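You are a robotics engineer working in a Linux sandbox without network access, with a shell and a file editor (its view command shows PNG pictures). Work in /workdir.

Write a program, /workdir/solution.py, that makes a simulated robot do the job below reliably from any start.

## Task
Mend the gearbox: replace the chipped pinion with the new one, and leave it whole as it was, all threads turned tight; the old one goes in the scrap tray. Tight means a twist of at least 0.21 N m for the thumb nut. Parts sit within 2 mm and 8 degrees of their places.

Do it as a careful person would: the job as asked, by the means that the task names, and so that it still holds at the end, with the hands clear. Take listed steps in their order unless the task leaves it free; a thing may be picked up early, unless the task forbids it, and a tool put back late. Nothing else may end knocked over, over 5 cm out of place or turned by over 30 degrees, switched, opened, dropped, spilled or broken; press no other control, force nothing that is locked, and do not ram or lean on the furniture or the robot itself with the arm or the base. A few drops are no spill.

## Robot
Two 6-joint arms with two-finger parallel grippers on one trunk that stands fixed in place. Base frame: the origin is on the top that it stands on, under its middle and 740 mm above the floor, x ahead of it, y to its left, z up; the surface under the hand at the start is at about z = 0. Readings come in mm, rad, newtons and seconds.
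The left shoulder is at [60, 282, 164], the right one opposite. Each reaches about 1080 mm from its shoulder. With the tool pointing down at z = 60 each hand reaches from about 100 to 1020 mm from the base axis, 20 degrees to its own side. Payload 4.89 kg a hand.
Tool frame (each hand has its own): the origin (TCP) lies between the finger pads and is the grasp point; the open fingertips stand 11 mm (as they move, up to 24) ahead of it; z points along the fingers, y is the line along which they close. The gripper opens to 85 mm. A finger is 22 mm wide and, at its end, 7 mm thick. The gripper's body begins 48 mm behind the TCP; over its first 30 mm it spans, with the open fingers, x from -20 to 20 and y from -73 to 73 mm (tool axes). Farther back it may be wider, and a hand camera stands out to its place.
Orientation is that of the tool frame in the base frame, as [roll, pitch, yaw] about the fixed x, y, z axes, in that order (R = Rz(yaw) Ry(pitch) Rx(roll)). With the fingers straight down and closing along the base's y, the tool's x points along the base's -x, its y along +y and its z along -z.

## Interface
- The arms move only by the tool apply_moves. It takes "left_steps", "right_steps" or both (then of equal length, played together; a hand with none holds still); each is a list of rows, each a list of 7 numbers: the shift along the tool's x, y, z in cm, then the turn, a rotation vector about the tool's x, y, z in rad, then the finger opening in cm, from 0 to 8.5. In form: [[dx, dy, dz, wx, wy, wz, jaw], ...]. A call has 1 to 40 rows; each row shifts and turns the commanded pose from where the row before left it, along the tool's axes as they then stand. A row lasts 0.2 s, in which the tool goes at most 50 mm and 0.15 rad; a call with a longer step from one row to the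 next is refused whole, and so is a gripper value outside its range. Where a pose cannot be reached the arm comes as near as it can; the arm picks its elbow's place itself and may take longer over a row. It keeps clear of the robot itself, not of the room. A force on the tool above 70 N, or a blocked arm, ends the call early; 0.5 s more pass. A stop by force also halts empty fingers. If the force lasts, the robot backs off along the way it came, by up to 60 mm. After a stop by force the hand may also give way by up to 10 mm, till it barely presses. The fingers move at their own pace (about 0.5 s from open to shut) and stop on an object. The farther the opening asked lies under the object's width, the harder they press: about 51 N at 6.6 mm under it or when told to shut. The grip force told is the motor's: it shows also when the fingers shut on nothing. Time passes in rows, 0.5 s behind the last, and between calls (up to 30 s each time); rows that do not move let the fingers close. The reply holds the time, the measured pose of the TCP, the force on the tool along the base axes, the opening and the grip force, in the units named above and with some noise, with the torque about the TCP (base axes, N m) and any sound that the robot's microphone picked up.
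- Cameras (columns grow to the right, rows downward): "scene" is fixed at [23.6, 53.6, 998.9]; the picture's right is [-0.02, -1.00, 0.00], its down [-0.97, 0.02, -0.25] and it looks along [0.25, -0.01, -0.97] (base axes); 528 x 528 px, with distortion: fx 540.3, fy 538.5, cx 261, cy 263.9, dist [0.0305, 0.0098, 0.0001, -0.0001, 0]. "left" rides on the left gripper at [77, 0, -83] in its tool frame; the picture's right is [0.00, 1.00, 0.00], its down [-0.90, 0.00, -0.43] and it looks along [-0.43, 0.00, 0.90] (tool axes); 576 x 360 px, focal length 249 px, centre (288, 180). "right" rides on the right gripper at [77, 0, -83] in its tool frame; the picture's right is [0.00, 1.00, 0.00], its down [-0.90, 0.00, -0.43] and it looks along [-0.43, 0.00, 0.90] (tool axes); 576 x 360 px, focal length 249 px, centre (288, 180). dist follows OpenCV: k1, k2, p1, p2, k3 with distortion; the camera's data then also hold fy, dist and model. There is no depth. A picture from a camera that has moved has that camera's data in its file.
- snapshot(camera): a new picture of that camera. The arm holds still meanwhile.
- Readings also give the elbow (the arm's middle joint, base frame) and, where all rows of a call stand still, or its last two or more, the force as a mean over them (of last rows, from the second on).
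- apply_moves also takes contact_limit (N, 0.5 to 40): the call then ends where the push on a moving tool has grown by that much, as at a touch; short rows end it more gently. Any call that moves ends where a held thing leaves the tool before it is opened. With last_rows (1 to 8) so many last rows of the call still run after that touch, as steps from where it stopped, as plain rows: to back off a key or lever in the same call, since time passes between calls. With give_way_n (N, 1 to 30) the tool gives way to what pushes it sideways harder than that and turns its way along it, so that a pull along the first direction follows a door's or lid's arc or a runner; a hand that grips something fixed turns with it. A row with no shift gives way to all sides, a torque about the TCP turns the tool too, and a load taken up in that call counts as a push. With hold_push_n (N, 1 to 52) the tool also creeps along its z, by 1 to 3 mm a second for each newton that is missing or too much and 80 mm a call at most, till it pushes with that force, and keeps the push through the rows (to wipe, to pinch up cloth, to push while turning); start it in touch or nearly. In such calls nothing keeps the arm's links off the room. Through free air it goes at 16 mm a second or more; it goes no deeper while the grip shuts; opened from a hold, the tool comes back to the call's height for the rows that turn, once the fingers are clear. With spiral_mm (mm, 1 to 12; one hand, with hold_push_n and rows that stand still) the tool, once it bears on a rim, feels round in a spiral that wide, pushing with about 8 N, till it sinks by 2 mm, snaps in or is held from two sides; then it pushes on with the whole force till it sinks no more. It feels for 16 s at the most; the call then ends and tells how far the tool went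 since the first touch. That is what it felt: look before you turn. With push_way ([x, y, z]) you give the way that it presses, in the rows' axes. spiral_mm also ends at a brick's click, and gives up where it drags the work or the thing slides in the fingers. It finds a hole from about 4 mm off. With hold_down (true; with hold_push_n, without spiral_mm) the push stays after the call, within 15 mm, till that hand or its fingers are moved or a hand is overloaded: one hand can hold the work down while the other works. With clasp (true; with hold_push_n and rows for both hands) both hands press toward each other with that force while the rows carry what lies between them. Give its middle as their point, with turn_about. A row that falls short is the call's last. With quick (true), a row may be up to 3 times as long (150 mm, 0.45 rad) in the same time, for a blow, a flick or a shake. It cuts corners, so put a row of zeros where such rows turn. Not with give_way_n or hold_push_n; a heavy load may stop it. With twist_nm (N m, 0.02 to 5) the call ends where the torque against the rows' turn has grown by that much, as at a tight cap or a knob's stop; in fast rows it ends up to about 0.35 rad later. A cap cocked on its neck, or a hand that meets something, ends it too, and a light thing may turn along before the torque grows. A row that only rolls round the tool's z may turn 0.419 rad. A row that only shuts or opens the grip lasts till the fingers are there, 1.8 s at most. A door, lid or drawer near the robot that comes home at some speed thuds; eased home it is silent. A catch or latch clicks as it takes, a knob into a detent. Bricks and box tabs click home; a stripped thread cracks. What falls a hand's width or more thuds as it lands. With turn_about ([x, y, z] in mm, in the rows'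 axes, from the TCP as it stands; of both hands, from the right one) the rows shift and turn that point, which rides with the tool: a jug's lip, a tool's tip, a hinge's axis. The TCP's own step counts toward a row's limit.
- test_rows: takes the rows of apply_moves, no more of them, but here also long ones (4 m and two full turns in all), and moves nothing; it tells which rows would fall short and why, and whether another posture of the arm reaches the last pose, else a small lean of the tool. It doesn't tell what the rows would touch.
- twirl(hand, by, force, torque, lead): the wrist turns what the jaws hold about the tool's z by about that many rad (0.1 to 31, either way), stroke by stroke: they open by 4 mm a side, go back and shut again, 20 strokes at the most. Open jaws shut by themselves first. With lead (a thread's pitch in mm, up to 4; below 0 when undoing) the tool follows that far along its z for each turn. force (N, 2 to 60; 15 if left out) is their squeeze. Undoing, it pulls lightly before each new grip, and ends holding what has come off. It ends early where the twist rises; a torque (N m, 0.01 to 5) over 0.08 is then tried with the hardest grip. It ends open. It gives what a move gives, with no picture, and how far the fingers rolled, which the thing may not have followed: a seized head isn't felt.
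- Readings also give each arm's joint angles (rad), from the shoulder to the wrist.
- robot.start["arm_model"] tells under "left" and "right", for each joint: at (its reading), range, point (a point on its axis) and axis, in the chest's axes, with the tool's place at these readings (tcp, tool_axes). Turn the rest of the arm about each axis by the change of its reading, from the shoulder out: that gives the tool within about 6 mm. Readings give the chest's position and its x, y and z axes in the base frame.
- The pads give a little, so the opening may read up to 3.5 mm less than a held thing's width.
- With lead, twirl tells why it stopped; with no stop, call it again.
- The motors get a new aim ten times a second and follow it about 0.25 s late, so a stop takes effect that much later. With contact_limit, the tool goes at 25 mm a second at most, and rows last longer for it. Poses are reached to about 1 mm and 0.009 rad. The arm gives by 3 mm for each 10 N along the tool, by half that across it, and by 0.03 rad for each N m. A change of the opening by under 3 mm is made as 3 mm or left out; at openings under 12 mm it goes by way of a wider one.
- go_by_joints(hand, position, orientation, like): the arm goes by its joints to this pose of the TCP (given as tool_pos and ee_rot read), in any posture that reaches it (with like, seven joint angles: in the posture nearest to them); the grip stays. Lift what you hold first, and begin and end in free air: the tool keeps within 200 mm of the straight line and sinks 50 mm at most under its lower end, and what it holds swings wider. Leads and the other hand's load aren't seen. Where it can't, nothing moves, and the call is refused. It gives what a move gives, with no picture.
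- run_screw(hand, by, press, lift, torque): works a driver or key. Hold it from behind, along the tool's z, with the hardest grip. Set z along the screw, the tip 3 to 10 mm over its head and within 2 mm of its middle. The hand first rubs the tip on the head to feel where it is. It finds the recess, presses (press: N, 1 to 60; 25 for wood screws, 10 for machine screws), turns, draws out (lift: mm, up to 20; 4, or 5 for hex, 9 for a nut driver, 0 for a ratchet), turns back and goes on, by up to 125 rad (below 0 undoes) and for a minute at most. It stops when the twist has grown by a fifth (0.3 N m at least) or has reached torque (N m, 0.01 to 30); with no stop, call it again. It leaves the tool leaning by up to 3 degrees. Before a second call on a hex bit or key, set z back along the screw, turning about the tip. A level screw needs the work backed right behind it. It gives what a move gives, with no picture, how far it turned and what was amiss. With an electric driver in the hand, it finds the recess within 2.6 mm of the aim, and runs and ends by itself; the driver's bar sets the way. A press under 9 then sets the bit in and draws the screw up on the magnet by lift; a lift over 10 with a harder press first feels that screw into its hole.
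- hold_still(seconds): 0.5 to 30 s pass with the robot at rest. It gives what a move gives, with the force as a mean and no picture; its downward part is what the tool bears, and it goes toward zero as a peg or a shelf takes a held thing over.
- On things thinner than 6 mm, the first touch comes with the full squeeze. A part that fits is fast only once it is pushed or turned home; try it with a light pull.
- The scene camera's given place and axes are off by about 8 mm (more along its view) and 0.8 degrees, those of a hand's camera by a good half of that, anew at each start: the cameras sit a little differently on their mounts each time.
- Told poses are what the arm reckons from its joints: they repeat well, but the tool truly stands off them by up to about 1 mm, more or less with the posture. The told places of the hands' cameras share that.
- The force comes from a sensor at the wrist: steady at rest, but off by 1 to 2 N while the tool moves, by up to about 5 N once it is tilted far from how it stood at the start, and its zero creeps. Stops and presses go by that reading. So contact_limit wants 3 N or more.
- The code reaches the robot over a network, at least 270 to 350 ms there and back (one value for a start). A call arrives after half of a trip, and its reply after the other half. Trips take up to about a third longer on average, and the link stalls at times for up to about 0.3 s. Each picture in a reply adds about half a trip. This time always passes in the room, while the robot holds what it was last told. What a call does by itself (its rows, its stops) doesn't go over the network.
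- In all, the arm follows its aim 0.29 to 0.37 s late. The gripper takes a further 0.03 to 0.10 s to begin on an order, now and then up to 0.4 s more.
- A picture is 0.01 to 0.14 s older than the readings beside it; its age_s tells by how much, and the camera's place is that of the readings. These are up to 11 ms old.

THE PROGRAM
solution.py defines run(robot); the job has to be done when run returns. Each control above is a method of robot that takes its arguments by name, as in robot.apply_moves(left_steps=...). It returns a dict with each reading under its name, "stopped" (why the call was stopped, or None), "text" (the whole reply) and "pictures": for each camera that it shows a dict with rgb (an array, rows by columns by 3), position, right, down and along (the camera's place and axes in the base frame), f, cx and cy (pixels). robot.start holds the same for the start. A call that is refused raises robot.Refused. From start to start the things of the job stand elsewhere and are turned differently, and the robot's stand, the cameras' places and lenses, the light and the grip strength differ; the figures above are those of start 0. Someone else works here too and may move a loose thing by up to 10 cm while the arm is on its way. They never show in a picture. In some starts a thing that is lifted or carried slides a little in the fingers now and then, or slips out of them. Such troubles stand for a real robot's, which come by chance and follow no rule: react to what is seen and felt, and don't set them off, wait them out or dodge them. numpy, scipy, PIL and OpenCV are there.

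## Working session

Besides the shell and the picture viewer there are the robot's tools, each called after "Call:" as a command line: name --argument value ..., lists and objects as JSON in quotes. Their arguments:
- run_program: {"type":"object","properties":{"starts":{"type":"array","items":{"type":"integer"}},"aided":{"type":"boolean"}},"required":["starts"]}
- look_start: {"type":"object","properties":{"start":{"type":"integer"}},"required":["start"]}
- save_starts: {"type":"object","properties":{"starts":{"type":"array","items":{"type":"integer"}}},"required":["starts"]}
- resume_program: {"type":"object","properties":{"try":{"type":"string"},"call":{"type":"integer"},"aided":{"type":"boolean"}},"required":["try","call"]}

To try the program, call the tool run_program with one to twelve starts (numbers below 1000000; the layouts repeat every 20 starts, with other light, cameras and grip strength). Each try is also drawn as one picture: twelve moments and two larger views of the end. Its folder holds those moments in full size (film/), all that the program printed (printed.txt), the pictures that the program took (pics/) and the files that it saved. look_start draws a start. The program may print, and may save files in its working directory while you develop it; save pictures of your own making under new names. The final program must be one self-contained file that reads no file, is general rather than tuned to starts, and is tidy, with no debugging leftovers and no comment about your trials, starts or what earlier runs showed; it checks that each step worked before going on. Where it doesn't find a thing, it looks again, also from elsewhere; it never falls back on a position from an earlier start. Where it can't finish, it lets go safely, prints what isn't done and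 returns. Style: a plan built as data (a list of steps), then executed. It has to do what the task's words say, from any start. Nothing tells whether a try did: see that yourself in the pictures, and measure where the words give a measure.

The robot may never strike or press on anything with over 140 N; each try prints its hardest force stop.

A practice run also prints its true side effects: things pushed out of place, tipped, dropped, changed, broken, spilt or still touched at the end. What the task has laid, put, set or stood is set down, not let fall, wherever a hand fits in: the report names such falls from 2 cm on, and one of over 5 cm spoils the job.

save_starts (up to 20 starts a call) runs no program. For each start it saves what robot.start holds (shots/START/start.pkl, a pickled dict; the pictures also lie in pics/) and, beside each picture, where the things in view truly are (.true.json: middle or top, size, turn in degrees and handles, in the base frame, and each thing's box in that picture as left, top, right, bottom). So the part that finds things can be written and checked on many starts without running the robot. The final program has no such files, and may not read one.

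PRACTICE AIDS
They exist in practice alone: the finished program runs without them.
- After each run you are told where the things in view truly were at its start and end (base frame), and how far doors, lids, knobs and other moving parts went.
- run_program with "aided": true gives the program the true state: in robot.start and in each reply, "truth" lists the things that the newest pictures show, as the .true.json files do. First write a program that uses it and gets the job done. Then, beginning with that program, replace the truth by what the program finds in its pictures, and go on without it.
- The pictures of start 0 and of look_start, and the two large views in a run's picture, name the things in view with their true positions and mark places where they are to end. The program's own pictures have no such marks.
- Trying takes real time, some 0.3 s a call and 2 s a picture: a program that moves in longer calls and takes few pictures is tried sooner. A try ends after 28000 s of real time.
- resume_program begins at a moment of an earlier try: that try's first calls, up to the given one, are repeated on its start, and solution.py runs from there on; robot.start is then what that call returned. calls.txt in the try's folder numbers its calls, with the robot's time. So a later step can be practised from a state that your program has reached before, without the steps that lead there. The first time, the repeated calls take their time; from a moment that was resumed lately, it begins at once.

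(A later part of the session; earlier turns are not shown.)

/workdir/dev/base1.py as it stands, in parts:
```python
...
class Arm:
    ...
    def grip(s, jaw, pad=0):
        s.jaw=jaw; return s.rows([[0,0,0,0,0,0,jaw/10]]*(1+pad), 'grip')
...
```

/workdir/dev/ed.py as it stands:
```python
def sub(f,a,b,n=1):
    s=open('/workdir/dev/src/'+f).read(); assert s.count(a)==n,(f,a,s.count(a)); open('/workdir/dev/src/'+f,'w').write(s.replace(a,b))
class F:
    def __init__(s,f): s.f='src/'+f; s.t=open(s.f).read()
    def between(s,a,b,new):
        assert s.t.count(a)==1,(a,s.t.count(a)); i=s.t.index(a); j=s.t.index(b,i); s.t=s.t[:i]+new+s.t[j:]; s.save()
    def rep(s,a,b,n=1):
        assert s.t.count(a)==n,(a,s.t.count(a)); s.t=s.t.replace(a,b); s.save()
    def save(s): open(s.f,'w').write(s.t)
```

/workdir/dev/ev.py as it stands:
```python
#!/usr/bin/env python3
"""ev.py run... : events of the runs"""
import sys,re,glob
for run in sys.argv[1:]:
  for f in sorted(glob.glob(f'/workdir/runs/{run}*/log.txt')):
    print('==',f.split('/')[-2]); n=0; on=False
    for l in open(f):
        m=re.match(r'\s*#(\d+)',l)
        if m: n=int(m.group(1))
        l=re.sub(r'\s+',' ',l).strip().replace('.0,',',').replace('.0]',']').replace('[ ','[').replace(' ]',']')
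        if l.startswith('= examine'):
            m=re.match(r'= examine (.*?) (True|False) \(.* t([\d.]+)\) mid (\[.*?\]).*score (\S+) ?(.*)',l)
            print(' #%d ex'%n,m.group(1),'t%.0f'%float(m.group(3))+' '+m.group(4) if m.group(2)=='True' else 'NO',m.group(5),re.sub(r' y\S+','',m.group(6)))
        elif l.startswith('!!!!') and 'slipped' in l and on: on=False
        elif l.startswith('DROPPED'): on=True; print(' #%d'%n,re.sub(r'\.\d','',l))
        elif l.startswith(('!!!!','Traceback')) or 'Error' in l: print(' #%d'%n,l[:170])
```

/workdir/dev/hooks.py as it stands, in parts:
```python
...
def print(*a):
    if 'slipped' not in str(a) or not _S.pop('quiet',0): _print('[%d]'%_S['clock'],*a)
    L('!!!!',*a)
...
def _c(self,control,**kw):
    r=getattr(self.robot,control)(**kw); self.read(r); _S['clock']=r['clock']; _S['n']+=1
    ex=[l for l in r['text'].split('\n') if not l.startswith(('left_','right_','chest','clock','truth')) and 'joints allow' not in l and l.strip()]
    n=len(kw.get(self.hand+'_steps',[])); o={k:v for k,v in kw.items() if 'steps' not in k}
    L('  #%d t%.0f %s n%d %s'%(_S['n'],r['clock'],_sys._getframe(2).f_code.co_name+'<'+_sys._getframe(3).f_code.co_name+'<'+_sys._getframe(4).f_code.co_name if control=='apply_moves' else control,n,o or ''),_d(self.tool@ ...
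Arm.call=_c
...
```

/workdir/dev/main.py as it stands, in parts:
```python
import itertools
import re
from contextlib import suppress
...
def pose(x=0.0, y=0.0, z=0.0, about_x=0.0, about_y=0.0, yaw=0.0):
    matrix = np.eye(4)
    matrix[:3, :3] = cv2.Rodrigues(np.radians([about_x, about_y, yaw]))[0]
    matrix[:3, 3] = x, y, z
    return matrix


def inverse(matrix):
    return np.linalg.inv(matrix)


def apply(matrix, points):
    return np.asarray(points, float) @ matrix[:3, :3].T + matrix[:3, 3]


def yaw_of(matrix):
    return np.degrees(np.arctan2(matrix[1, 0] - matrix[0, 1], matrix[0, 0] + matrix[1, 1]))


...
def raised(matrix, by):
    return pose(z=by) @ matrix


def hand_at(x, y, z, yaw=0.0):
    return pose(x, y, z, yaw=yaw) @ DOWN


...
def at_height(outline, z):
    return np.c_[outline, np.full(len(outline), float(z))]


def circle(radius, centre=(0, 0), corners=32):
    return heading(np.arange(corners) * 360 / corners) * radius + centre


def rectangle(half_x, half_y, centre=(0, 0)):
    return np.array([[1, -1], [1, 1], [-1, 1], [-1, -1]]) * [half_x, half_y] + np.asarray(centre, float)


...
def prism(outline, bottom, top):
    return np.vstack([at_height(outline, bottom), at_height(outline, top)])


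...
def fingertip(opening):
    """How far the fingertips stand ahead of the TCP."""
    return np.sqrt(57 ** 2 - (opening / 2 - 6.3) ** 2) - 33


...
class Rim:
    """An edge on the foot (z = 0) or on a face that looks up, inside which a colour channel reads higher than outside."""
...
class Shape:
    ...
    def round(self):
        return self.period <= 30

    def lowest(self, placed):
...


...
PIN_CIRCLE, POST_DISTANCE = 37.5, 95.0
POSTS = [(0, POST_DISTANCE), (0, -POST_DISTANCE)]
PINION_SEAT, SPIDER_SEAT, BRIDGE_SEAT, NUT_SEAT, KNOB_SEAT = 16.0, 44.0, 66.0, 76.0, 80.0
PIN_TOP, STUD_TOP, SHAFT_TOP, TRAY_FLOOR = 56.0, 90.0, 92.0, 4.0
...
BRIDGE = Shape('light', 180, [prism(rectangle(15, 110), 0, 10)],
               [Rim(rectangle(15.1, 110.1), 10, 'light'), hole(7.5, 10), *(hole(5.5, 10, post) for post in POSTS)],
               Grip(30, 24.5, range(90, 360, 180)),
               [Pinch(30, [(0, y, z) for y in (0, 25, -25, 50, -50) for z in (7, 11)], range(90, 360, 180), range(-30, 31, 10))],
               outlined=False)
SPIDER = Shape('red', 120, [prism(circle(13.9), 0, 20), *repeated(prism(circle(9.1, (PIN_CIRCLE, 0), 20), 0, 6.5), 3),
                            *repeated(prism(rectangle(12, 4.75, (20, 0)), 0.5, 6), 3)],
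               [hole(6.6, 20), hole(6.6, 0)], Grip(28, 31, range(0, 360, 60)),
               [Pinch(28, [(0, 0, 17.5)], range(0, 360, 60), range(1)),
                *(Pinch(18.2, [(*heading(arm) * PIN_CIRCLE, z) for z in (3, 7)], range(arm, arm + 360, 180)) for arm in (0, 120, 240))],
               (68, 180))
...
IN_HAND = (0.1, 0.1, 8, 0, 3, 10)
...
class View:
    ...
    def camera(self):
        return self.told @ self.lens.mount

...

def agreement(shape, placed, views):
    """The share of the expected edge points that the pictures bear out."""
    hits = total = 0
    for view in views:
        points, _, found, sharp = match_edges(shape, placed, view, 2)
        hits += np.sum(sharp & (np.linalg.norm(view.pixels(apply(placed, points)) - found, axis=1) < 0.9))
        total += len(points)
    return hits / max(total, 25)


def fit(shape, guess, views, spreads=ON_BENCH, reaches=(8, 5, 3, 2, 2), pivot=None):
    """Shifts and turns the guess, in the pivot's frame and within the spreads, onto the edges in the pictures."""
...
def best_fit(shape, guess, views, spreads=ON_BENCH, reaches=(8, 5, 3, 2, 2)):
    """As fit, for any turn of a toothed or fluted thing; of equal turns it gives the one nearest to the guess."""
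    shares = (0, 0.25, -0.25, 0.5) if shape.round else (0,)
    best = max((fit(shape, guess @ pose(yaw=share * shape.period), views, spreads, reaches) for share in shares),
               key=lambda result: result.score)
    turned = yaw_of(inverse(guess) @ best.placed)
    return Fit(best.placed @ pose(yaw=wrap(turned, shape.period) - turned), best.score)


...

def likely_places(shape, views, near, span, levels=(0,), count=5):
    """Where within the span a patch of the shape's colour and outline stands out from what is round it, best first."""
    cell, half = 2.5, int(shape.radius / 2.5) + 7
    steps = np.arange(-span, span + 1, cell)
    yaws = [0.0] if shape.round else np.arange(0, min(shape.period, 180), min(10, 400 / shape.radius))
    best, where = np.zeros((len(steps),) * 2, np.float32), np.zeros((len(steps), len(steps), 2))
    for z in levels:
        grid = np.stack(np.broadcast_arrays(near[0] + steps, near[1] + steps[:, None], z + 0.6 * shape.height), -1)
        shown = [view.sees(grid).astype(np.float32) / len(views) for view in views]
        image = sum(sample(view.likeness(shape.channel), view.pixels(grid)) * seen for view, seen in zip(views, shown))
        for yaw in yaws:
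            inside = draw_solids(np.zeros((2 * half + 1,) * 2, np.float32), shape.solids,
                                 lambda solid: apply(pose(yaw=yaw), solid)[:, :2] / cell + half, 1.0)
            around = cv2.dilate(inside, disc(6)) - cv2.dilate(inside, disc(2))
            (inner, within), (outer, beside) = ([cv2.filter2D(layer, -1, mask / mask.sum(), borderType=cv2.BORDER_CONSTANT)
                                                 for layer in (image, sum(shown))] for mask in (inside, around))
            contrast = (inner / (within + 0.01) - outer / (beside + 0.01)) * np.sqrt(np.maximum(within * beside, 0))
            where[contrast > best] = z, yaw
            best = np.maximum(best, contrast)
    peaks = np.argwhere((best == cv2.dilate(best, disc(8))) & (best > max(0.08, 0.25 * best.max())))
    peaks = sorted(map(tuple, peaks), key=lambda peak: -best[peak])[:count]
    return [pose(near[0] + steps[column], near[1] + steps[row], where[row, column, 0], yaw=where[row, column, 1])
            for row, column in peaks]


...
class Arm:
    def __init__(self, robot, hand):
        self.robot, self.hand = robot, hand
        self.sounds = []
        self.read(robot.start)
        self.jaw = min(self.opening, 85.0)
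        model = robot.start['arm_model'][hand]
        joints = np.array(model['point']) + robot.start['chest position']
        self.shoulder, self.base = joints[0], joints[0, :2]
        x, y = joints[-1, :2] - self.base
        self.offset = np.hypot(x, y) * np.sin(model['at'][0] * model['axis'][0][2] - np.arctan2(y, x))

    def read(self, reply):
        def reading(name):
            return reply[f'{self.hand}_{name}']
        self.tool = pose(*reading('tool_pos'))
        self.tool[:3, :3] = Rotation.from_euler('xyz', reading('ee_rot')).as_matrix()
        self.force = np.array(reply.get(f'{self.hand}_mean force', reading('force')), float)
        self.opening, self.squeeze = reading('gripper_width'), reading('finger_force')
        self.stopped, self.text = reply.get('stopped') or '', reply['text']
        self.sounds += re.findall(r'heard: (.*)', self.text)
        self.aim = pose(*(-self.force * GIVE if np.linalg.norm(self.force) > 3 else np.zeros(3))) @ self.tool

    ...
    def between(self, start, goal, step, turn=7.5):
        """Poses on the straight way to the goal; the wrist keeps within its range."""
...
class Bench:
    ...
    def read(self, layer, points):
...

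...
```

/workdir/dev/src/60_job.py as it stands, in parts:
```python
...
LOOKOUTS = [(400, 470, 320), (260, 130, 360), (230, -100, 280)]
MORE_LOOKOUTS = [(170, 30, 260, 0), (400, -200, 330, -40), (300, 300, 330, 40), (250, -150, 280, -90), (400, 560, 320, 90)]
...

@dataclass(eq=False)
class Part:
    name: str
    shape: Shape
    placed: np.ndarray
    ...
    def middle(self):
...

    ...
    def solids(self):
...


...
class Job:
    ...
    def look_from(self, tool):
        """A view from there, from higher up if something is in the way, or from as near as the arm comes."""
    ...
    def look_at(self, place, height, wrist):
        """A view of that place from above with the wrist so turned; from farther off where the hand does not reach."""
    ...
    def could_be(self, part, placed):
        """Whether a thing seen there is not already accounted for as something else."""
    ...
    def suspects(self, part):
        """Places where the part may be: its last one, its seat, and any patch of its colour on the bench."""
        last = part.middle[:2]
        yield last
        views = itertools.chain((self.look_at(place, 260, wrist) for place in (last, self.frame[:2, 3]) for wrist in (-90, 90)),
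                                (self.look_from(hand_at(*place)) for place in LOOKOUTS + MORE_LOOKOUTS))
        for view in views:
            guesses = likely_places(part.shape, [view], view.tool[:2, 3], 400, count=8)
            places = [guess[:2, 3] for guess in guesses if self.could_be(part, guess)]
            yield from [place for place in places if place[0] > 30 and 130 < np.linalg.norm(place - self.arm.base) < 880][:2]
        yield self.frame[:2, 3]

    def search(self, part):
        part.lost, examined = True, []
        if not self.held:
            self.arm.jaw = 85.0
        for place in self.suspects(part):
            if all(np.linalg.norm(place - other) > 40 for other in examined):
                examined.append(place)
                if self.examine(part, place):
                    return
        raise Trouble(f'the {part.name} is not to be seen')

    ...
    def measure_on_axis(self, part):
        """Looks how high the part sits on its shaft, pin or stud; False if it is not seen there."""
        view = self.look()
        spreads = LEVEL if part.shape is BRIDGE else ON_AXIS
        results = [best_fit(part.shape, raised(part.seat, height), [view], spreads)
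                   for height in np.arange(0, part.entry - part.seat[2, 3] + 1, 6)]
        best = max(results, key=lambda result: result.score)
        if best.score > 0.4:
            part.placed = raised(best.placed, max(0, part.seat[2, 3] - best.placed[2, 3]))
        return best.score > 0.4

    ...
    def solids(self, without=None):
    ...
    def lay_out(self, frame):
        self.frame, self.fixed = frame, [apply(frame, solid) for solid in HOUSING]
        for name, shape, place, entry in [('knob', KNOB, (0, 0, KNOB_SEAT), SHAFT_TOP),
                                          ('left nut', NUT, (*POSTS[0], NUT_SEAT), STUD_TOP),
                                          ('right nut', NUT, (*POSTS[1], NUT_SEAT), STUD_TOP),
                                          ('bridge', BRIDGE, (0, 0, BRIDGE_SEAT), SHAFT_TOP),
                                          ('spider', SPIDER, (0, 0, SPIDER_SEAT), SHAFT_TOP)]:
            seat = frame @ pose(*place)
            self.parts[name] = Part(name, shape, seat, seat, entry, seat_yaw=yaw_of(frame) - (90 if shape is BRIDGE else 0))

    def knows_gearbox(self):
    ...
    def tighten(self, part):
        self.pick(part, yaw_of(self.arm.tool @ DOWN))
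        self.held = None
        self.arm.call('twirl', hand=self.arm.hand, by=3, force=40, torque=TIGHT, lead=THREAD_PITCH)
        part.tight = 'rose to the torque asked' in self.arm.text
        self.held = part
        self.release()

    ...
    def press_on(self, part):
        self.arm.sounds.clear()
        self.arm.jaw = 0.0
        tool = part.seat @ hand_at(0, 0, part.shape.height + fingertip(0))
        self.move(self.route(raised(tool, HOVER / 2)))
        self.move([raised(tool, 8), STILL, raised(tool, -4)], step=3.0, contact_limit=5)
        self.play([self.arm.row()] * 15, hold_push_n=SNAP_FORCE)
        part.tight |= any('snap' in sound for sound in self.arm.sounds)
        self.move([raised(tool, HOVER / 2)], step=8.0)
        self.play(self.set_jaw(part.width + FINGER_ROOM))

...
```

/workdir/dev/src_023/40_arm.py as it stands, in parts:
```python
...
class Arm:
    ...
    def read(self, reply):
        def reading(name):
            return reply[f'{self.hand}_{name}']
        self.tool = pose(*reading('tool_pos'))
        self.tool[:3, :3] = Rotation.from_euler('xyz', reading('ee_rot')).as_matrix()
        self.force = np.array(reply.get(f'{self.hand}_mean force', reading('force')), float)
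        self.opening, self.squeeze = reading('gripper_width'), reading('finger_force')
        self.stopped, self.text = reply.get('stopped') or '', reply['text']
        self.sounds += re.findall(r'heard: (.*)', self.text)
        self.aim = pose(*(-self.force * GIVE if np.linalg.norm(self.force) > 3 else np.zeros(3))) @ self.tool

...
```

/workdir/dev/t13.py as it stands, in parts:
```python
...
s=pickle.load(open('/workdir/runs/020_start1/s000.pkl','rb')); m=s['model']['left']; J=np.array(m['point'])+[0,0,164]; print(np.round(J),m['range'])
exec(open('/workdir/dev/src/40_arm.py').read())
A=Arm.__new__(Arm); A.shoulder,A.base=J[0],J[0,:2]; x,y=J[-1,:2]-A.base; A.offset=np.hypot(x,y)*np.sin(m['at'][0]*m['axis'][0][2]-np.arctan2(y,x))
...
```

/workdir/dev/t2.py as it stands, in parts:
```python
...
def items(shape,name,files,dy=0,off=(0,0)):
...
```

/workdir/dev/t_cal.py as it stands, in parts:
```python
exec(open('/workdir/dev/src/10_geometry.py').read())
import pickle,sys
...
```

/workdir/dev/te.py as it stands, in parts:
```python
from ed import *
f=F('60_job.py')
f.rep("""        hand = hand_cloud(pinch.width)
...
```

```bash
cd /workdir/dev; python3 - <<'E'
from ed import *
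f=F('60_job.py'); f.rep("by=3, force=40","by=16, force=40")
E
./ev.py 025; grep -h "track_held" ../runs/025_*/log.txt | awk '{print $3,$4}' | sort | uniq -c | head; grep -h "locate.*False" ../runs/025_*/log.txt | cut -c1-200; echo; grep -h "track_held" ../runs/025_*/log.txt | sed 's/.*track_held \(.*\) None.*grasp/\1/' | awk '{print}' | sort | awk '{printf "%s; ", $0} END {print ""}' | cut -c1-6000
```

```text
== 025_start52
 #98 !!!! Could not put the chipped pinion in the scrap tray: the chipped pinion has slipped out of the fingers.
 #113 ex chipped pinion t0 [231.1 87.2 30.2] 0.46 
 #242 !!!! The gearbox is mended.
== 025_start53
 #223 !!!! The gearbox is mended.
== 025_start54
 #224 !!!! The gearbox is mended.
== 025_start55
 #223 !!!! The gearbox is mended.
== 025_start56
 #222 !!!! The gearbox is mended.
== 025_start57
 #223 !!!! The gearbox is mended.
== 025_start58
 #221 !!!! The gearbox is mended.
== 025_start59
 #41 !!!! Could not undo the left nut: the left nut has slipped out of the fingers.
 #52 ex left nut t47 [328.2 300.1 13.] 0.95 
 #70 ex left nut t0 [400. 421. 10.5] 0.96 
 #107 !!!! Could not lift the bridge off: the bridge has slipped out of the fingers.
 #119 ex bridge t0 [299.3 120.1 71.1] 0.93 
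 #223 !!!! Could not turn the left nut tight: the check failed.
 #231 !!!! Could not turn the left nut tight: the check failed.
 #239 !!!! Could not turn the left nut tight: the check failed.
 #298 !!!! The gearbox is mended.
== 025_start60
 #222 !!!! The gearbox is mended.
== 025_start61
 #221 !!!! The gearbox is mended.
== 025_start62
 #221 !!!! The gearbox is mended.
== 025_start63
 #221 !!!! The gearbox is mended.
     24 bridge None
     12 chipped pinion
     24 knob None
     25 left nut
     12 new pinion
     24 right nut
     24 spider None
    = locate spider False (505.3 600.0 0.3 y-8.8 t0.0) mid [505.3 600.   10.3]  score 0.89 

bridge (-0.0 -0.5 -24.3 y90.1 t0.2) score 0.96 ; bridge (-0.1 0.2 -24.4 y90.3 t0.2) score 0.91 ; bridge (-0.1 0.4 -24.4 y90.1 t0.1) score 0.65 ; bridge (-0.2 -0.3 -25.1 y90.1 t0.5) score 0.9 ; bridge (-0.2 0.1 -24.2 y90.3 t0.4) score 0.86 ; bridge (-0.4 0.2 -24.5 y90.0 t0.4) score 0.83 ; bridge (-0.5 -0.0 -24.5 y89.8 t0.0) score 0.87 ; bridge (-0.6 -0.2 -24.3 y89.8 t0.3) score 0.96 ; bridge (-0.8 -1.2 -24.7 y89.8 t0.2) score 0.96 ; bridge (0.0 -0.3 -24.2 y90.2 t0.0) score 0.97 ; bridge (0.1 -1.0 -24.5 y89.9 t0.9) score 0.82 ; bridge (0.1 0.7 -25.3 y89.8 t0.5) score 0.75 ; bridge (0.1 0.8 -24.4 y90.3 t0.1) score 0.96 ; bridge (0.2 -0.4 -23.8 y90.3 t0.4) score 0.71 ; bridge (0.3 -0.1 -24.9 y90.0 t0.2) score 0.85 ; bridge (0.3 -0.1 -25.0 y90.1 t0.2) score 0.81 ; bridge (0.3 0.0 -24.1 y89.9 t0.4) score 0.96 ; bridge (0.4 -0.3 -25.0 y90.0 t0.1) score 0.85 ; bridge (0.4 -0.6 -24.4 y90.2 t0.4) score 0.95 ; bridge (0.5 -0.2 -27.2 y89.9 t0.8) score 0.87 ; bridge (0.5 0.2 -24.3 y89.7 t0.4) score 0.93 ; bridge (0.6 -0.4 -24.7 y90.0 t0.4) score 0.88 ; bridge (1.1 0.7 -24.5 y90.2 t0.2) score 0.85 ; bridge (1.2 -0.2 -25.0 y89.7 t0.3) score 0.84 ;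 chipped pinion (-0.0 -0.2 -39.8 y-70.0 t0.5) score 0.26 ; chipped pinion (-0.1 -0.5 -39.4 y-70.0 t0.2) score 0.2 ; chipped pinion (-0.2 -0.5 -39.8 y-50.2 t0.4) score 0.26 ; chipped pinion (-0.2 0.1 -39.7 y-49.8 t0.2) score 0.23 ; chipped pinion (-0.2 0.2 -39.6 y-50.4 t0.3) score 0.26 ; chipped pinion (-0.2 0.6 -39.1 y-49.8 t0.1) score 0.23 ; chipped pinion (-0.3 -0.0 -39.9 y-49.8 t0.4) score 0.26 ; chipped pinion (-0.3 0.3 -39.1 y-69.2 t0.2) score 0.36 ; chipped pinion (-0.3 0.3 -39.3 y-69.8 t0.4) score 0.25 ; chipped pinion (-0.7 0.4 -39.2 y-70.0 t0.1) score 0.28 ; chipped pinion (0.5 0.4 -39.3 y-70.4 t0.5) score 0.23 ; chipped pinion (0.7 0.3 -40.1 y-69.8 t0.4) score 0.26 ; knob (-0.2 -0.4 -26.4 y-0.3 t0.3) score 0.97 ; knob (-0.2 0.5 -27.5 y0.3 t0.7) score 1.0 ; knob (-0.3 -0.0 -25.8 y5.9 t0.6) score 0.98 ; knob (-0.3 0.3 -26.4 y0.2 t0.1) score 1.0 ; knob (-0.3 0.4 -26.5 y-0.1 t0.2) score 0.97 ; knob (-0.4 0.8 -26.6 y0.1 t0.3) score 0.99 ; knob (-0.5 -0.3 -25.9 y6.2 t0.2) score 0.96 ; knob (-0.5 -0.4 -27.1 y-0.2 t0.1) score 0.99 ; knob (-0.6 -0.1 -26.2 y-0.2 t0.1) score 0.99 ; knob (-0.6 -0.1 -26.7 y0.2 t0.1) score 0.97 ; knob (-0.6 -0.2 -26.3 y0.4 t0.4) score 0.95 ; knob (-0.6 0.3 -26.4 y0.1 t0.0) score 1.0 ; knob (-0.7 0.4 -26.1 y0.2 t0.2) score 0.8 ; knob (-0.9 0.6 -25.9 y-0.2 t1.4) score 0.99 ; knob (-1.1 -0.3 -25.3 y-5.4 t0.6) score 0.93 ; knob (-1.2 -0.4 -25.9 y-0.1 t0.4) score 0.96 ; knob (0.0 0.1 -25.7 y-0.9 t1.3) score 0.68 ; knob (0.1 -0.0 -27.0 y0.3 t0.5) score 0.99 ; knob (0.1 0.0 -25.5 y0.3 t0.1) score 0.95 ; knob (0.2 0.8 -27.1 y0.1 t0.1) score 0.99 ; knob (0.3 0.7 -27.0 y0.0 t0.0) score 1.0 ; knob (0.5 -0.4 -27.0 y-0.2 t0.1) score 0.94 ; knob (0.6 0.4 -25.9 y-0.1 t1.2) score 0.95 ; knob (1.0 -0.1 -25.8 y-0.2 t0.4) score 0.99 ; left nut (-0.0 -0.2 -26.8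 y162.8 t0.8) score 0.54 ; left nut (-0.0 -0.3 -28.2 y166.3 t0.9) score 0.91 ; left nut (-0.2 0.1 -25.7 y-134.1 t0.1) score 0.94 ; left nut (-0.3 -0.6 -27.6 y163.3 t0.7) score 0.79 ; left nut (-0.3 -0.8 -27.5 y170.6 t1.2) score 0.59 ; left nut (-0.4 -0.1 -27.4 y165.8 t0.8) score 0.97 ; left nut (-0.5 -0.0 -26.0 y165.3 t0.4) score 0.89 ; left nut (-0.5 0.9 -26.3 y164.7 t0.4) score 0.82 ; left nut (-0.6 -0.1 -27.3 y171.8 t1.0) score 0.77 ; left nut (-0.6 -0.3 -26.8 y165.4 t1.8) score 0.93 ; left nut (-0.6 0.5 -26.8 y178.7 t0.3) score 0.97 ; left nut (-0.7 0.7 -25.2 y173.2 t1.0) score 0.95 ; left nut (-6.8 0.1 -29.1 y-134.9 t40.1) score 0.88 ; left nut (0.1 -0.6 -26.5 y173.2 t0.6) score 0.93 ; left nut (0.1 0.1 -26.1 y164.9 t1.0) score 0.94 ; left nut (0.2 -0.3 -26.5 y164.9 t0.1) score 0.97 ; left nut (0.3 -0.1 -22.1 y-135.2 t0.3) score 0.96 ; left nut (0.3 -0.2 -25.8 y164.8 t0.2) score 0.98 ; left nut (0.3 -0.3 -26.7 y165.6 t0.1) score 0.88 ; left nut (0.3 0.3 -27.6 y165.0 t0.9) score 0.93 ; left nut (0.4 -0.8 -26.3 y-179.3 t0.3) score 0.96 ; left nut (0.5 -0.4 -25.7 y164.7 t0.3) score 0.88 ; left nut (0.5 0.3 -28.3 y165.9 t0.7) score 0.95 ; left nut (0.7 -0.1 -27.2 y162.9 t0.1) score 0.94 ; left nut (0.7 0.1 -26.5 y164.6 t0.4) score 0.83 ; new pinion (-0.2 -0.3 -38.9 y-0.9 t0.3) score 0.73 ; new pinion (-0.3 -0.0 -38.0 y12.8 t0.5) score 0.66 ; new pinion (-0.4 0.5 -39.3 y-0.1 t0.5) score 0.78 ; new pinion (-0.5 -0.2 -39.7 y-1.7 t0.7) score 0.65 ; new pinion (-0.6 -0.4 -40.3 y0.6 t0.1) score 0.74 ; new pinion (0.1 0.5 -39.4 y-1.3 t0.4) score 0.78 ; new pinion (0.1 0.8 -37.6 y0.9 t1.3) score 0.81 ; new pinion (0.2 -0.0 -37.5 y-3.1 t1.4) score 0.78 ; new pinion (0.2 0.2 -39.4 y0.5 t0.2) score 0.69 ; new pinion (0.4 0.5 -38.9 y-0.8 t0.6) score 0.83 ; new pinion (0.5 0.2 -40.3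 y16.4 t0.5) score 0.67 ; new pinion (1.0 0.7 -39.6 y0.6 t0.7) score 0.77 ; right nut (-0.0 -0.3 -25.8 y-167.4 t0.1) score 0.55 ; right nut (-0.1 -0.4 -26.9 y-164.7 t0.1) score 0.98 ; right nut (-0.1 0.1 -26.2 y-164.9 t0.4) score 0.69 ; right nut (-0.2 -0.3 -27.7 y-165.5 t0.1) score 0.97 ; right nut (-0.2 0.0 -27.5 y-165.6 t1.0) score 0.77 ; right nut (-0.2 0.7 -26.7 y-165.8 t0.1) score 0.84 ; right nut (-0.3 -0.2 -26.0 y-164.4 t0.0) score 0.69 ; right nut (-0.3 -0.8 -25.8 y-164.8 t0.5) score 0.89 ; right nut (-0.3 0.7 -26.2 y-165.2 t0.3) score 0.75 ; right nut (-0.4 0.5 -26.1 y-165.1 t0.3) score 0.69 ; right nut (-0.5 -0.2 -27.2 y-164.5 t1.0) score 0.97 ; right nut (-0.6 -0.4 -26.5 y-159.3 t0.2) score 0.77 ; right nut (-0.7 0.9 -28.6 y-159.4 t0.3) score 0.93 ; right nut (0.0 -0.0 -27.5 y-166.0 t0.3) score 0.96 ; right nut (0.1 -0.0 -26.4 y-164.4 t0.3) score 0.96 ; right nut (0.1 0.0 -26.6 y-164.7 t0.2) score 0.94 ; right nut (0.2 0.1 -27.9 y-164.3 t0.6) score 0.96 ; right nut (0.3 -0.1 -27.7 y-164.9 t1.0) score 0.9 ; right nut (0.3 -0.8 -27.4 y-160.5 t0.6) score 0.87 ; right nut (0.3 0.1 -28.8 y-164.7 t0.5) score 0.99 ; right nut (0.3 0.4 -26.4 y-164.2 t0.6) score 0.96 ; right nut (0.3 0.5 -26.3 y-164.2 t0.0) score 0.98 ; right
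```

```bash
cd /workdir/dev; for f in ../runs/02[345]_*/log.txt; do awk '/^STEP/{s=$0; sub(/ t[0-9]+$/,"",s)} /heard:/{h=$0; sub(/.*heard: /,"",h); sub(/\|.*/,"",h); print s " :: " h}' $f; done | sort | uniq -c | sort -rn | head -40; f=../runs/025_start55/log.txt; a=$(grep -n "STEP put the knob back" $f | cut -d: -f1); sed -n "${a},\$p" $f | cut -c1-300
```

```text
     30 STEP pull the knob off :: pop
     27 STEP press the knob home :: snap
      2 STEP pull the knob off :: pop 
      2 STEP press the knob home :: snap 
      1 STEP undo the right nut :: thud
      1 STEP undo the left nut :: thud 
      1 STEP undo the left nut :: thud
      1 STEP screw the right nut on :: thud
STEP put the knob back t599
  #207 t603 play<move<approach n9  (370.9 -89.7 58.1 y0.5 t0.2) F [ 0.6 -0.3  0.4] T0.00 w54.8 g0 
  #208 look locate
    = locate knob True (370.2 -89.2 0.1 y-0.2 t0.0) mid [370.2 -89.2  14.1]  score 1.0 
  #209 t606 play<move<seize n11 {'contact_limit': 5} (369.5 -88.8 26.4 y0.0 t0.4) F [0.2 0.7 0.6] T0.01 w54.8 g0 
  #210 t608 play<seize<g n1  (369.5 -88.8 25.9 y0.0 t0.4) F [0.3 0.5 0.6] T0.01 w41.6 g51 
    = seize knob None (370.2 -89.2 0.1 y-0.2 t0.0) mid [370.2 -89.2  14.1] grasp (0.8 -0.4 -25.8 y-0.2 t0.4) score None 
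  #211 look pick
    = pick knob None (370.3 -88.9 0.1 y-0.1 t0.0) mid [370.3 -88.9  14.1] grasp (1.0 -0.1 -25.8 y-0.2 t0.4) score [0.94] 
  #212 t613 play<move<present n15  (299.4 119.6 129.7 y0.0 t0.4) F [ 0.1 -0.2 -0.3] T0.00 w41.6 g52 
  #213 look present
    = track_held knob None (300.2 119.6 103.9 y-0.1 t0.1) mid [300.2 119.5 117.9] grasp (1.0 -0.1 -25.8 y-0.2 t0.4) score 0.99 
  #214 t617 play<move<feel_in n13 {'contact_limit': 6} (298.8 120.3 107.1 y0.0 t0.4) F [0.7 0.9 0.7] T0.01 w41.6 g52 stopped in row 13 (left hand): the force on the tool changed by as much as was asked; the commanded pose now lies on the row's line, as far along as the tool got
  #215 t619 play<release<put_in n5  (298.2 120.8 138.7 y0.0 t0.4) F [ 0.7  0.5 -0.3] T-0.01 w54.3 g0 
  #216 look measure_on_axis
    = measure_on_axis knob True (299.6 120.4 81.4 y0.0 t0.0) mid [299.6 120.4  95.4]  score 1.0 
STEP press the knob home t619
  #217 t621 play<move<press_on n4  (299.9 120.4 147.6 y0.0 t0.3) F [-0.1  0.7  0. ] T0.00 w0.0 g42 
  #218 t624 play<move<press_on n8 {'contact_limit': 5} (299.6 119.7 133.3 y-0.0 t0.3) F [0.1 0.3 1.8] T0.01 w0.0 g42 stopped in row 8 (left hand): the force on the tool changed by as much as was asked; the commanded pose now lies on the row's line, as far along as the tool got
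  #219 t628 play<press_on<carry_out n15 {'hold_push_n': 52.0} (300.0 119.3 132.0 y0.0 t0.1) F [-9.2  7.2 46. ] T0.02 w0.0 g42 heard: snap
  #220 t630 play<move<press_on n4  (298.2 121.9 142.7 y0.0 t0.2) F [ 1.1 -0.2  0.5] T-0.02 w0.0 g42 
  #221 t631 play<press_on<carry_out n1  (298.4 121.9 142.7 y0.0 t0.3) F [0.9 0.1 0.7] T-0.01 w54.3 g0 
  #222 look measure_on_axis
    = measure_on_axis knob True (299.6 120.3 80.2 y0.3 t0.0) mid [299.6 120.3  94.2]  score 1.0 
STEP take the hand away t631
  #223 t635 play<move<withdraw n8  (298.9 120.2 279.5 y-0.0 t0.4) F [0.2 0.  0.1] T-0.01 w54.3 g0 
!!!! The gearbox is mended.
```

```bash
cd /workdir/dev; python3 - <<'E'
from ed import *
f=F('60_job.py')
f.rep("        self.arm.sounds.clear()\n","")
f.rep("part.tight |= any('snap' in sound for sound in self.arm.sounds)","part.tight = self.arm.heard.rfind('snap') > self.arm.heard.rfind('pop')")
f=F('40_arm.py')
f.rep("        self.sounds = []\n","        self.heard = ''\n")
f.rep("self.sounds += re.findall(r'heard: (.*)', self.text)","self.heard += ' '.join(re.findall(r'heard: (.*)', self.text))")
E
./build.sh hooks.py; python3 -m pyflakes main.py 2>&1 | head; python3 -m pycodestyle --max-line-length=120 main.py 2>&1 | head -5; awk 'length>120{print FILENAME": "FNR": "length}' src/*.py | wc -l; awk 'length>120{print FILENAME":"FNR": "$0}' src/*.py; wc main.py
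```

```text
1499 main.py
python3.13: No module named pyflakes
python3.13: No module named pycodestyle
34
src/20_shapes.py:7:     """An edge on the foot (z = 0) or on a face that looks up, inside which a colour channel reads higher than outside."""
src/20_shapes.py:15:     """How a standing thing is taken: the width between the pads, the TCP's height over the foot, and the yaws that suit."""
src/20_shapes.py:32:         """The hand's poses with the fingertips so far past those points, and the pads square on them or a little aside."""
src/20_shapes.py:33:         turns = [pose(yaw=yaw) @ pose(about_x=self.roll) @ pose(about_y=pitch) @ hand_at(aside, 0, fingertip(self.width) - depth)
src/20_shapes.py:40:     """A union of convex solids. Let go at under the first of its rests it falls onto its foot; at the other tilts it stays."""
src/20_shapes.py:74:     """For a round thing: across its widest part at these heights, or else by its end faces, or from the end of its neck."""
src/20_shapes.py:96: PLATE = Shape('blue', 180, [prism(rectangle(88.2, 125.2), 0, 16)], [Rim(rectangle(88.2, 125.2), 16, 'blue')], outlined=False)
src/20_shapes.py:99:            *(prism(circle(11, post), 0, BRIDGE_SEAT) for post in POSTS), *(prism(circle(4, post), 0, STUD_TOP) for post in POSTS)]
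src/20_shapes.py:109:                [Pinch(30, [(0, y, z) for y in (0, 25, -25, 50, -50) for z in (7, 11)], range(90, 360, 180), range(-30, 31, 10))],
src/20_shapes.py:115:                 *(Pinch(18.2, [(*heading(arm) * PIN_CIRCLE, z) for z in (3, 7)], range(arm, arm + 360, 180)) for arm in (0, 120, 240))],
src/30_vision.py:105:     return [(points[seen], normals[seen], channel) for (points, normals, channel), seen in zip(edges, shown) if seen.any()]
src/30_vision.py:109:     """For each expected edge point: the point, the normal, the nearest true edge in the picture, and whether it is one."""
src/30_vision.py:240:             (inner, within), (outer, beside) = ([cv2.filter2D(layer, -1, mask / mask.sum(), borderType=cv2.BORDER_CONSTANT)
src/30_vision.py:256:         return [pose(about_x=slope) @ pose(about_y=roll) for slope in (0, 12, -12, 24, -24) for roll in (0, 25, -25, 90)]
src/40_arm.py:8: UNDERSIDE = np.vstack([at_height(circle(np.sin(a), corners=1 + int(14 * np.sin(a))), -np.cos(a)) for a in np.radians([0, 20, 40, 65, 90])])
src/60_job.py:6: MORE_LOOKOUTS = [(170, 30, 260, 0), (400, -200, 330, -40), (300, 300, 330, 40), (250, -150, 280, -90), (400, 560, 320, 90)]
src/60_job.py:135:         """Looks in this view for the part standing where it was last seen, or else within the span; True if it is found."""
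src/60_job.py:155:             lowest, support = shape.lowest(result.placed), self.bench.read(heights, apply(result.placed, shape.cloud)).max()
src/60_job.py:161:             for guess, higher in itertools.product([guess for guess in guesses if self.could_be(part, guess)][:3], (0, 14, -14)):
src/60_job.py:179:         views = itertools.chain((self.look_at(place, 260, wrist) for place in (last, self.frame[:2, 3]) for wrist in (-90, 90)),
src/60_job.py:184:             yield from [place for place in places if place[0] > 30 and 130 < np.linalg.norm(place - self.arm.base) < 880][:2]
src/60_job.py:199:         """Looks for a standing part from where the hand is, then from elsewhere; True if it is where it was thought to be."""
src/60_job.py:224:         best = max((fit(part.shape, guess, [view], IN_HAND, pivot=pads) for guess in guesses), key=lambda result: result.score)
src/60_job.py:231:         return self.fixed + [solid for part in self.parts.values() if part not in (self.held, without) for solid in part.solids]
src/60_job.py:284:         """Of these (cost, pose of the hand) the cheapest pose that is in reach and clear of the things about, or None."""
src/60_job.py:298:         """Brings the open fingers over the part, which is first sought or stood up if need be; gives the pose to grip it in."""
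src/60_job.py:316:                 return (pose(*(part.placed - expected)[:3, 3]) if part.shape.round else part.placed @ inverse(expected)) @ tool
src/60_job.py:361:         gaps = sum(np.minimum(self.bench.read(room, part.middle[:2] + step * ways), 60 + part.shape.radius) for step in (10, 25))
src/60_job.py:406:         """Places all over the bare bench for the part, best first: near, in easy reach, and with room for the hand all round."""
src/60_job.py:421:             options += [(costs[k], pose(*spots[k]) @ turned) for k in np.argsort(costs)[np.arange(26) ** 2] if gap[k] > 12]
src/60_job.py:432:                                       width, part, LEAST_FINGER_ROOM, dearest=200) is not None for width, options in ways)
src/60_job.py:532:             self.parts[name] = Part(name, shape, seat, seat, entry, seat_yaw=yaw_of(frame) - (90 if shape is BRIDGE else 0))
src/60_job.py:577:         best = max((fit(SPIDER, spider.seat @ pose(yaw=turn), views) for turn in range(-60, 60, 12)), key=lambda result: result.score)
src/60_job.py:582:         self.pins = [spider.seat @ pose(yaw=turn) @ pose(PIN_CIRCLE, 0, PINION_SEAT - SPIDER_SEAT) for turn in (0, 120, -120)]
 1499  8548 74688 main.py
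```

```bash
cd /workdir/dev; cp -r src src_025; cat > te.py <<'E'
from ed import *
f=F('10_geometry.py')
f.rep('import itertools\n','''"""Mends the gearbox with the left arm and its hand camera.

The knob, the thumb nuts, the bridge and the spider come off and are stood on the free bench; the chipped pinion goes
into the scrap tray, the new one onto its pin, and the rest goes back in the reverse order. Each step of the plan is
checked before the next begins. A part that has been moved or dropped is sought, stood up again and fetched.
"""
import itertools
''')
f=F('20_shapes.py')
f.rep('"""An edge on the foot (z = 0) or on a face that looks up, inside which a colour channel reads higher than outside."""',
      '"""An edge on the foot (z = 0) or on a face that looks up; the colour channel reads higher inside it."""')
f.rep('''"""How a standing thing is taken: the width between the pads, the TCP's height over the foot, and the yaws that suit."""''',
      '''"""How a standing thing is taken: the width between the pads, the TCP's height over the foot, and the yaws."""''')
f.between('''        """The hand's poses with the fingertips so far past''','''

@dataclass(eq=False)
class Shape''','''        """The hand's poses with the fingertips so far past those points, and the pads on them or a little aside."""
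        hands = [hand_at(aside, 0, fingertip(self.width) - depth) for aside in (0, 6, -6)]
        turns = [pose(yaw=yaw) @ pose(about_x=self.roll) @ pose(about_y=pitch) @ hand
                 for yaw in self.yaws for pitch in self.pitches for hand in hands]
        return [pose(*centre) @ turn for centre in self.centres for turn in turns]
''')
f.rep('''"""A union of convex solids. Let go at under the first of its rests it falls onto its foot; at the other tilts it stays."""''',
      '''"""A union of convex solids, the first of them its foot.

    It looks the same again after a turn by its period. Let go at a tilt under the first of its rests, it falls onto its
    foot; at the other tilts it stays. Walls stand in for the solids as obstacles, and a blank in a first, coarse fit.
    """''')
f.rep('''"""For a round thing: across its widest part at these heights, or else by its end faces, or from the end of its neck."""''',
      '''"""For a round thing: across its widest part at these heights, by its end faces, or from the end of its neck."""''')
f.rep('''PLATE = Shape('blue', 180, [prism(rectangle(88.2, 125.2), 0, 16)], [Rim(rectangle(88.2, 125.2), 16, 'blue')], outlined=False)
''','''PLATE_OUTLINE = rectangle(88.2, 125.2)
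PLATE = Shape('blue', 180, [prism(PLATE_OUTLINE, 0, 16)], [Rim(PLATE_OUTLINE, 16, 'blue')], outlined=False)
''')
f.rep('''           *(prism(circle(11, post), 0, BRIDGE_SEAT) for post in POSTS), *(prism(circle(4, post), 0, STUD_TOP) for post in POSTS)]''',
'''           *(prism(circle(11, post), 0, BRIDGE_SEAT) for post in POSTS),
           *(prism(circle(4, post), 0, STUD_TOP) for post in POSTS)]''')
f.rep('''for z in (7, 11)], range(90, 360, 180), range(-30, 31, 10))],''','''for z in (7, 11)],
                      range(90, 360, 180), range(-30, 31, 10))],''')
f.rep('''range(arm, arm + 360, 180)) for arm in (0, 120, 240))],''','''range(arm, arm + 360, 180))
                  for arm in (0, 120, 240))],''')
f=F('30_vision.py')
f.rep('''    return [(points[seen], normals[seen], channel) for (points, normals, channel), seen in zip(edges, shown) if seen.any()]''',
'''    return [(points[seen], normals[seen], channel)
            for (points, normals, channel), seen in zip(edges, shown) if seen.any()]''')
f.rep('''"""For each expected edge point: the point, the normal, the nearest true edge in the picture, and whether it is one."""''',
      '''"""For each expected edge point: the point, the normal, the nearest edge in the picture, and if that is sharp."""''')
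f.rep('''            (inner, within), (outer, beside) = ([cv2.filter2D(layer, -1, mask / mask.sum(), borderType=cv2.BORDER_CONSTANT)
                                                 for layer in (image, sum(shown))] for mask in (inside, around))
''','''            inner, within = mean_under(inside, image), mean_under(inside, sum(shown))
            outer, beside = mean_under(around, image), mean_under(around, sum(shown))
''')
f.rep('''def likely_places(''','''def mean_under(mask, layer):
    return cv2.filter2D(layer, -1, mask / mask.sum(), borderType=cv2.BORDER_CONSTANT)


def likely_places(''')
f.rep('''pose(about_y=roll) for slope in (0, 12, -12, 24, -24) for roll in (0, 25, -25, 90)]''','''pose(about_y=roll)
                for slope in (0, 12, -12, 24, -24) for roll in (0, 25, -25, 90)]''')
f.rep('''def agreement(''','''def closest(results):
    return max(results, key=lambda result: result.score)


def agreement(''')
f.rep('''    best = max((fit(shape, guess @ pose(yaw=share * shape.period), views, spreads, reaches) for share in shares),
               key=lambda result: result.score)
''','''    best = closest(fit(shape, guess @ pose(yaw=share * shape.period), views, spreads, reaches) for share in shares)
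''')
f=F('40_arm.py')
f.rep('''UNDERSIDE = np.vstack([at_height(circle(np.sin(a), corners=1 + int(14 * np.sin(a))), -np.cos(a)) for a in np.radians([0, 20, 40, 65, 90])])''',
'''UNDERSIDE = np.vstack([at_height(circle(np.sin(angle), corners=1 + int(14 * np.sin(angle))), -np.cos(angle))
                       for angle in np.radians([0, 20, 40, 65, 90])])''')
f=F('60_job.py')
f.rep('''MORE_LOOKOUTS = [(170, 30, 260, 0), (400, -200, 330, -40), (300, 300, 330, 40), (250, -150, 280, -90), (400, 560, 320, 90)]''',
'''MORE_LOOKOUTS = [(170, 30, 260, 0), (400, -200, 330, -40), (300, 300, 330, 40), (250, -150, 280, -90),
                 (400, 560, 320, 90)]''')
f.rep('''"""Looks in this view for the part standing where it was last seen, or else within the span; True if it is found."""''',
      '''"""Looks in this view for the part standing where it was last seen, or else within the span; True if found."""''')
f.rep('''            lowest, support = shape.lowest(result.placed), self.bench.read(heights, apply(result.placed, shape.cloud)).max()
''','''            lowest = shape.lowest(result.placed)
            support = self.bench.read(heights, apply(result.placed, shape.cloud)).max()
''')
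f.rep('''            for guess, higher in itertools.product([guess for guess in guesses if self.could_be(part, guess)][:3], (0, 14, -14)):
''','''            plausible = [guess for guess in guesses if self.could_be(part, guess)]
            for guess, higher in itertools.product(plausible[:3], (0, 14, -14)):
''')
f.between('''        last = part.middle[:2]
''','''    def search(''','''        last, box = part.middle[:2], self.frame[:2, 3]
        yield last
        near = (self.look_at(place, 260, wrist) for place in (last, box) for wrist in (-90, 90))
        wide = (self.look_from(hand_at(*place)) for place in LOOKOUTS + MORE_LOOKOUTS)
        for view in itertools.chain(near, wide):
            guesses = likely_places(part.shape, [view], view.tool[:2, 3], 400, count=8)
            places = [guess[:2, 3] for guess in guesses if self.could_be(part, guess) and guess[0, 3] > 30]
            yield from [place for place in places if 130 < np.linalg.norm(place - self.arm.base) < 880][:2]
        yield box

''')
f.rep('''"""Looks for a standing part from where the hand is, then from elsewhere; True if it is where it was thought to be."""''',
      '''"""Looks for a standing part from here, then from elsewhere; True if it is where it was thought to be."""''')
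f.rep('''max((fit(part.shape, guess, [view], IN_HAND, pivot=pads) for guess in guesses), key=lambda result: result.score)''',
      '''closest(fit(part.shape, guess, [view], IN_HAND, pivot=pads) for guess in guesses)''')
f.rep('''        results = [best_fit(part.shape, raised(part.seat, height), [view], spreads)
                   for height in np.arange(0, part.entry - part.seat[2, 3] + 1, 6)]
        best = max(results, key=lambda result: result.score)
''','''        best = closest(best_fit(part.shape, raised(part.seat, height), [view], spreads)
                       for height in np.arange(0, part.entry - part.seat[2, 3] + 1, 6))
''')
f.rep('''        return self.fixed + [solid for part in self.parts.values() if part not in (self.held, without) for solid in part.solids]
''','''        others = [part for part in self.parts.values() if part not in (self.held, without)]
        return self.fixed + [solid for part in others for solid in part.solids]
''')
f.rep('''"""Of these (cost, pose of the hand) the cheapest pose that is in reach and clear of the things about, or None."""''',
      '''"""Of these (cost, pose of the hand) the cheapest pose that is in reach and clear of other things, or None."""''')
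f.rep('''"""Brings the open fingers over the part, which is first sought or stood up if need be; gives the pose to grip it in."""''',
      '''"""Brings the open fingers over the part, first sought or stood up if need be; gives the pose for the grip."""''')
f.rep('''                return (pose(*(part.placed - expected)[:3, 3]) if part.shape.round else part.placed @ inverse(expected)) @ tool
''','''                shift = pose(*(part.placed - expected)[:3, 3])
                return (shift if part.shape.round else part.placed @ inverse(expected)) @ tool
''')
f.rep('''60 + part.shape.radius) for step in (10, 25))''','''60 + part.shape.radius)
                   for step in (10, 25))''')
f.rep('''"""Places all over the bare bench for the part, best first: near, in easy reach, and with room for the hand all round."""''',
      '''"""Places all over the bare bench for the part, best first: near, in easy reach and with room for the hand."""''')
f.rep('''            options += [(costs[k], pose(*spots[k]) @ turned) for k in np.argsort(costs)[np.arange(26) ** 2] if gap[k] > 12]
''','''            chosen = np.argsort(costs)[np.arange(26) ** 2]
            options += [(costs[k], pose(*spots[k]) @ turned) for k in chosen if gap[k] > 12]
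''')
f.rep('''dearest=200) is not None for width, options in ways)''','''dearest=200) is not None
                       for width, options in ways)''')
f.rep('''            seat = frame @ pose(*place)
            self.parts[name] = Part(name, shape, seat, seat, entry, seat_yaw=yaw_of(frame) - (90 if shape is BRIDGE else 0))
''','''            seat, yaw = frame @ pose(*place), yaw_of(frame) - (90 if shape is BRIDGE else 0)
            self.parts[name] = Part(name, shape, seat, seat, entry, yaw)
''')
f.rep('''max((fit(SPIDER, spider.seat @ pose(yaw=turn), views) for turn in range(-60, 60, 12)), key=lambda result: result.score)''',
      '''closest(fit(SPIDER, spider.seat @ pose(yaw=turn), views) for turn in range(-60, 60, 12))''')
f.rep('''pose(PIN_CIRCLE, 0, PINION_SEAT - SPIDER_SEAT) for turn in (0, 120, -120)]''','''pose(PIN_CIRCLE, 0, PINION_SEAT - SPIDER_SEAT)
                     for turn in (0, 120, -120)]''')
E
python3 te.py; ./build.sh hooks.py; awk 'length>120{print FILENAME":"FNR": "$0}' src/*.py; grep -n -B3 "^# -----" main.py | head -60
cat > unused.py <<'E'
import ast,re,collections
s=open('main.py').read(); t=ast.parse(s)
names=collections.Counter(re.findall(r'[A-Za-z_]\w*',re.sub(r'"""[\s\S]*?"""|#.*','',s)))
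print([n for n,c in names.items() if c==1 and any((isinstance(x,(ast.FunctionDef,ast.ClassDef)) and x.name==n) or (isinstance(x,ast.Name) and isinstance(x.ctx,ast.Store) and x.id==n) or (isinstance(x,ast.Attribute) and isinstance(x.ctx,ast.Store) and x.attr==n) or (isinstance(x,ast.alias) and x.name==n) or (isinstance(x,ast.arg) and x.arg==n) for x in ast.walk(t))])
for fn in [x for x in ast.walk(t) if isinstance(x,ast.FunctionDef)]:
    loads={x.id for x in ast.walk(fn) if isinstance(x,ast.Name) and isinstance(x.ctx,ast.Load)}
    st={x.id for x in ast.walk(fn) if isinstance(x,ast.Name) and isinstance(x.ctx,ast.Store)}|{a.arg for a in fn.args.args}
    u=st-loads-{'_','self'}
    if u: print(fn.name,u)
E
python3 unused.py
```

```text
1532 main.py
14-from scipy.spatial.transform import Rotation
15-
16-
17:# ---------------------------------------------------------------------------------------------------------------------
--
127-    return np.unique(np.vstack(grids), axis=0)
128-
129-
130:# ---------------------------------------------------------------------------------------------------------------------
--
258-                    *repeated(prism(rectangle(60, 3, (0, 47)), 0, 30), 2)])
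259-
260-
261:# ---------------------------------------------------------------------------------------------------------------------
--
568-    return None
569-
570-
571:# ---------------------------------------------------------------------------------------------------------------------
--
686-        return 'fall short' not in self.robot.test_rows(**{f'{self.hand}_steps': rows})['text']
687-
688-
689:# ---------------------------------------------------------------------------------------------------------------------
--
742-        return cv2.distanceTransform((~taken).astype(np.uint8), cv2.DIST_L2, 5) * self.CELL
743-
744-
745:# ---------------------------------------------------------------------------------------------------------------------
--
1450-        self.arm.move([raised(self.arm.aim, max(0, 150 - self.arm.aim[2, 3]))], step=20.0)
1451-
1452-
1453:# ---------------------------------------------------------------------------------------------------------------------
['numpy', '__post_init__', 'squeeze', 'run']
```

```bash
cd /workdir/dev; python3 - <<'E'
from ed import *
f=F('40_arm.py')
f.rep("self.opening, self.squeeze = reading('gripper_width'), reading('finger_force')","self.opening = reading('gripper_width')")
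E
sed -i "s/'w%.1f g%.0f'%(self.opening,self.squeeze)/'w%.1f g%.0f'%(self.opening,r[self.hand+'_finger_force'])/" hooks.py
sed -i 's/^P_DROP,SEED=.*/P_DROP,SEED=0.3,7/' x3.py; ./build.sh hooks.py x3.py; tail -2 ../solution.py; python3 t19.py | head -12
```

```text
1532 main.py
Job.move=_move
P_DROP,SEED=0.3,7
new pinion 137 0 
    w49 lean-37 -> tilt 38 lean+62 fall 0.0 at [166.4 -75. ] 2.3s
new pinion 137 90 
    w49 lean+10 -> tilt 136 lean+4 fall 0.0 at [ 213.1 -126.9] 4.0s
    w49 lean-36 -> tilt 38 lean+62 fall 0.0 at [ 292.8 -203.3] 2.4s
new pinion 137 180 
    w49 lean-47 -> tilt 28 lean+62 fall 0.0 at [471.7 440.7] 2.4s
new pinion 137 270 
    w49 lean+49 -> tilt 46 lean-44 fall -0.0 at [ 390.3 -282.4] 1.9s
new pinion 180 30 
    w49 lean+0 -> tilt 136 lean-44 fall -0.0 at [325.  320.3] 9.4s
    w49 lean-46 -> tilt 28 lean+62 fall 0.0 at [453.4 660. ] 2.3s
```

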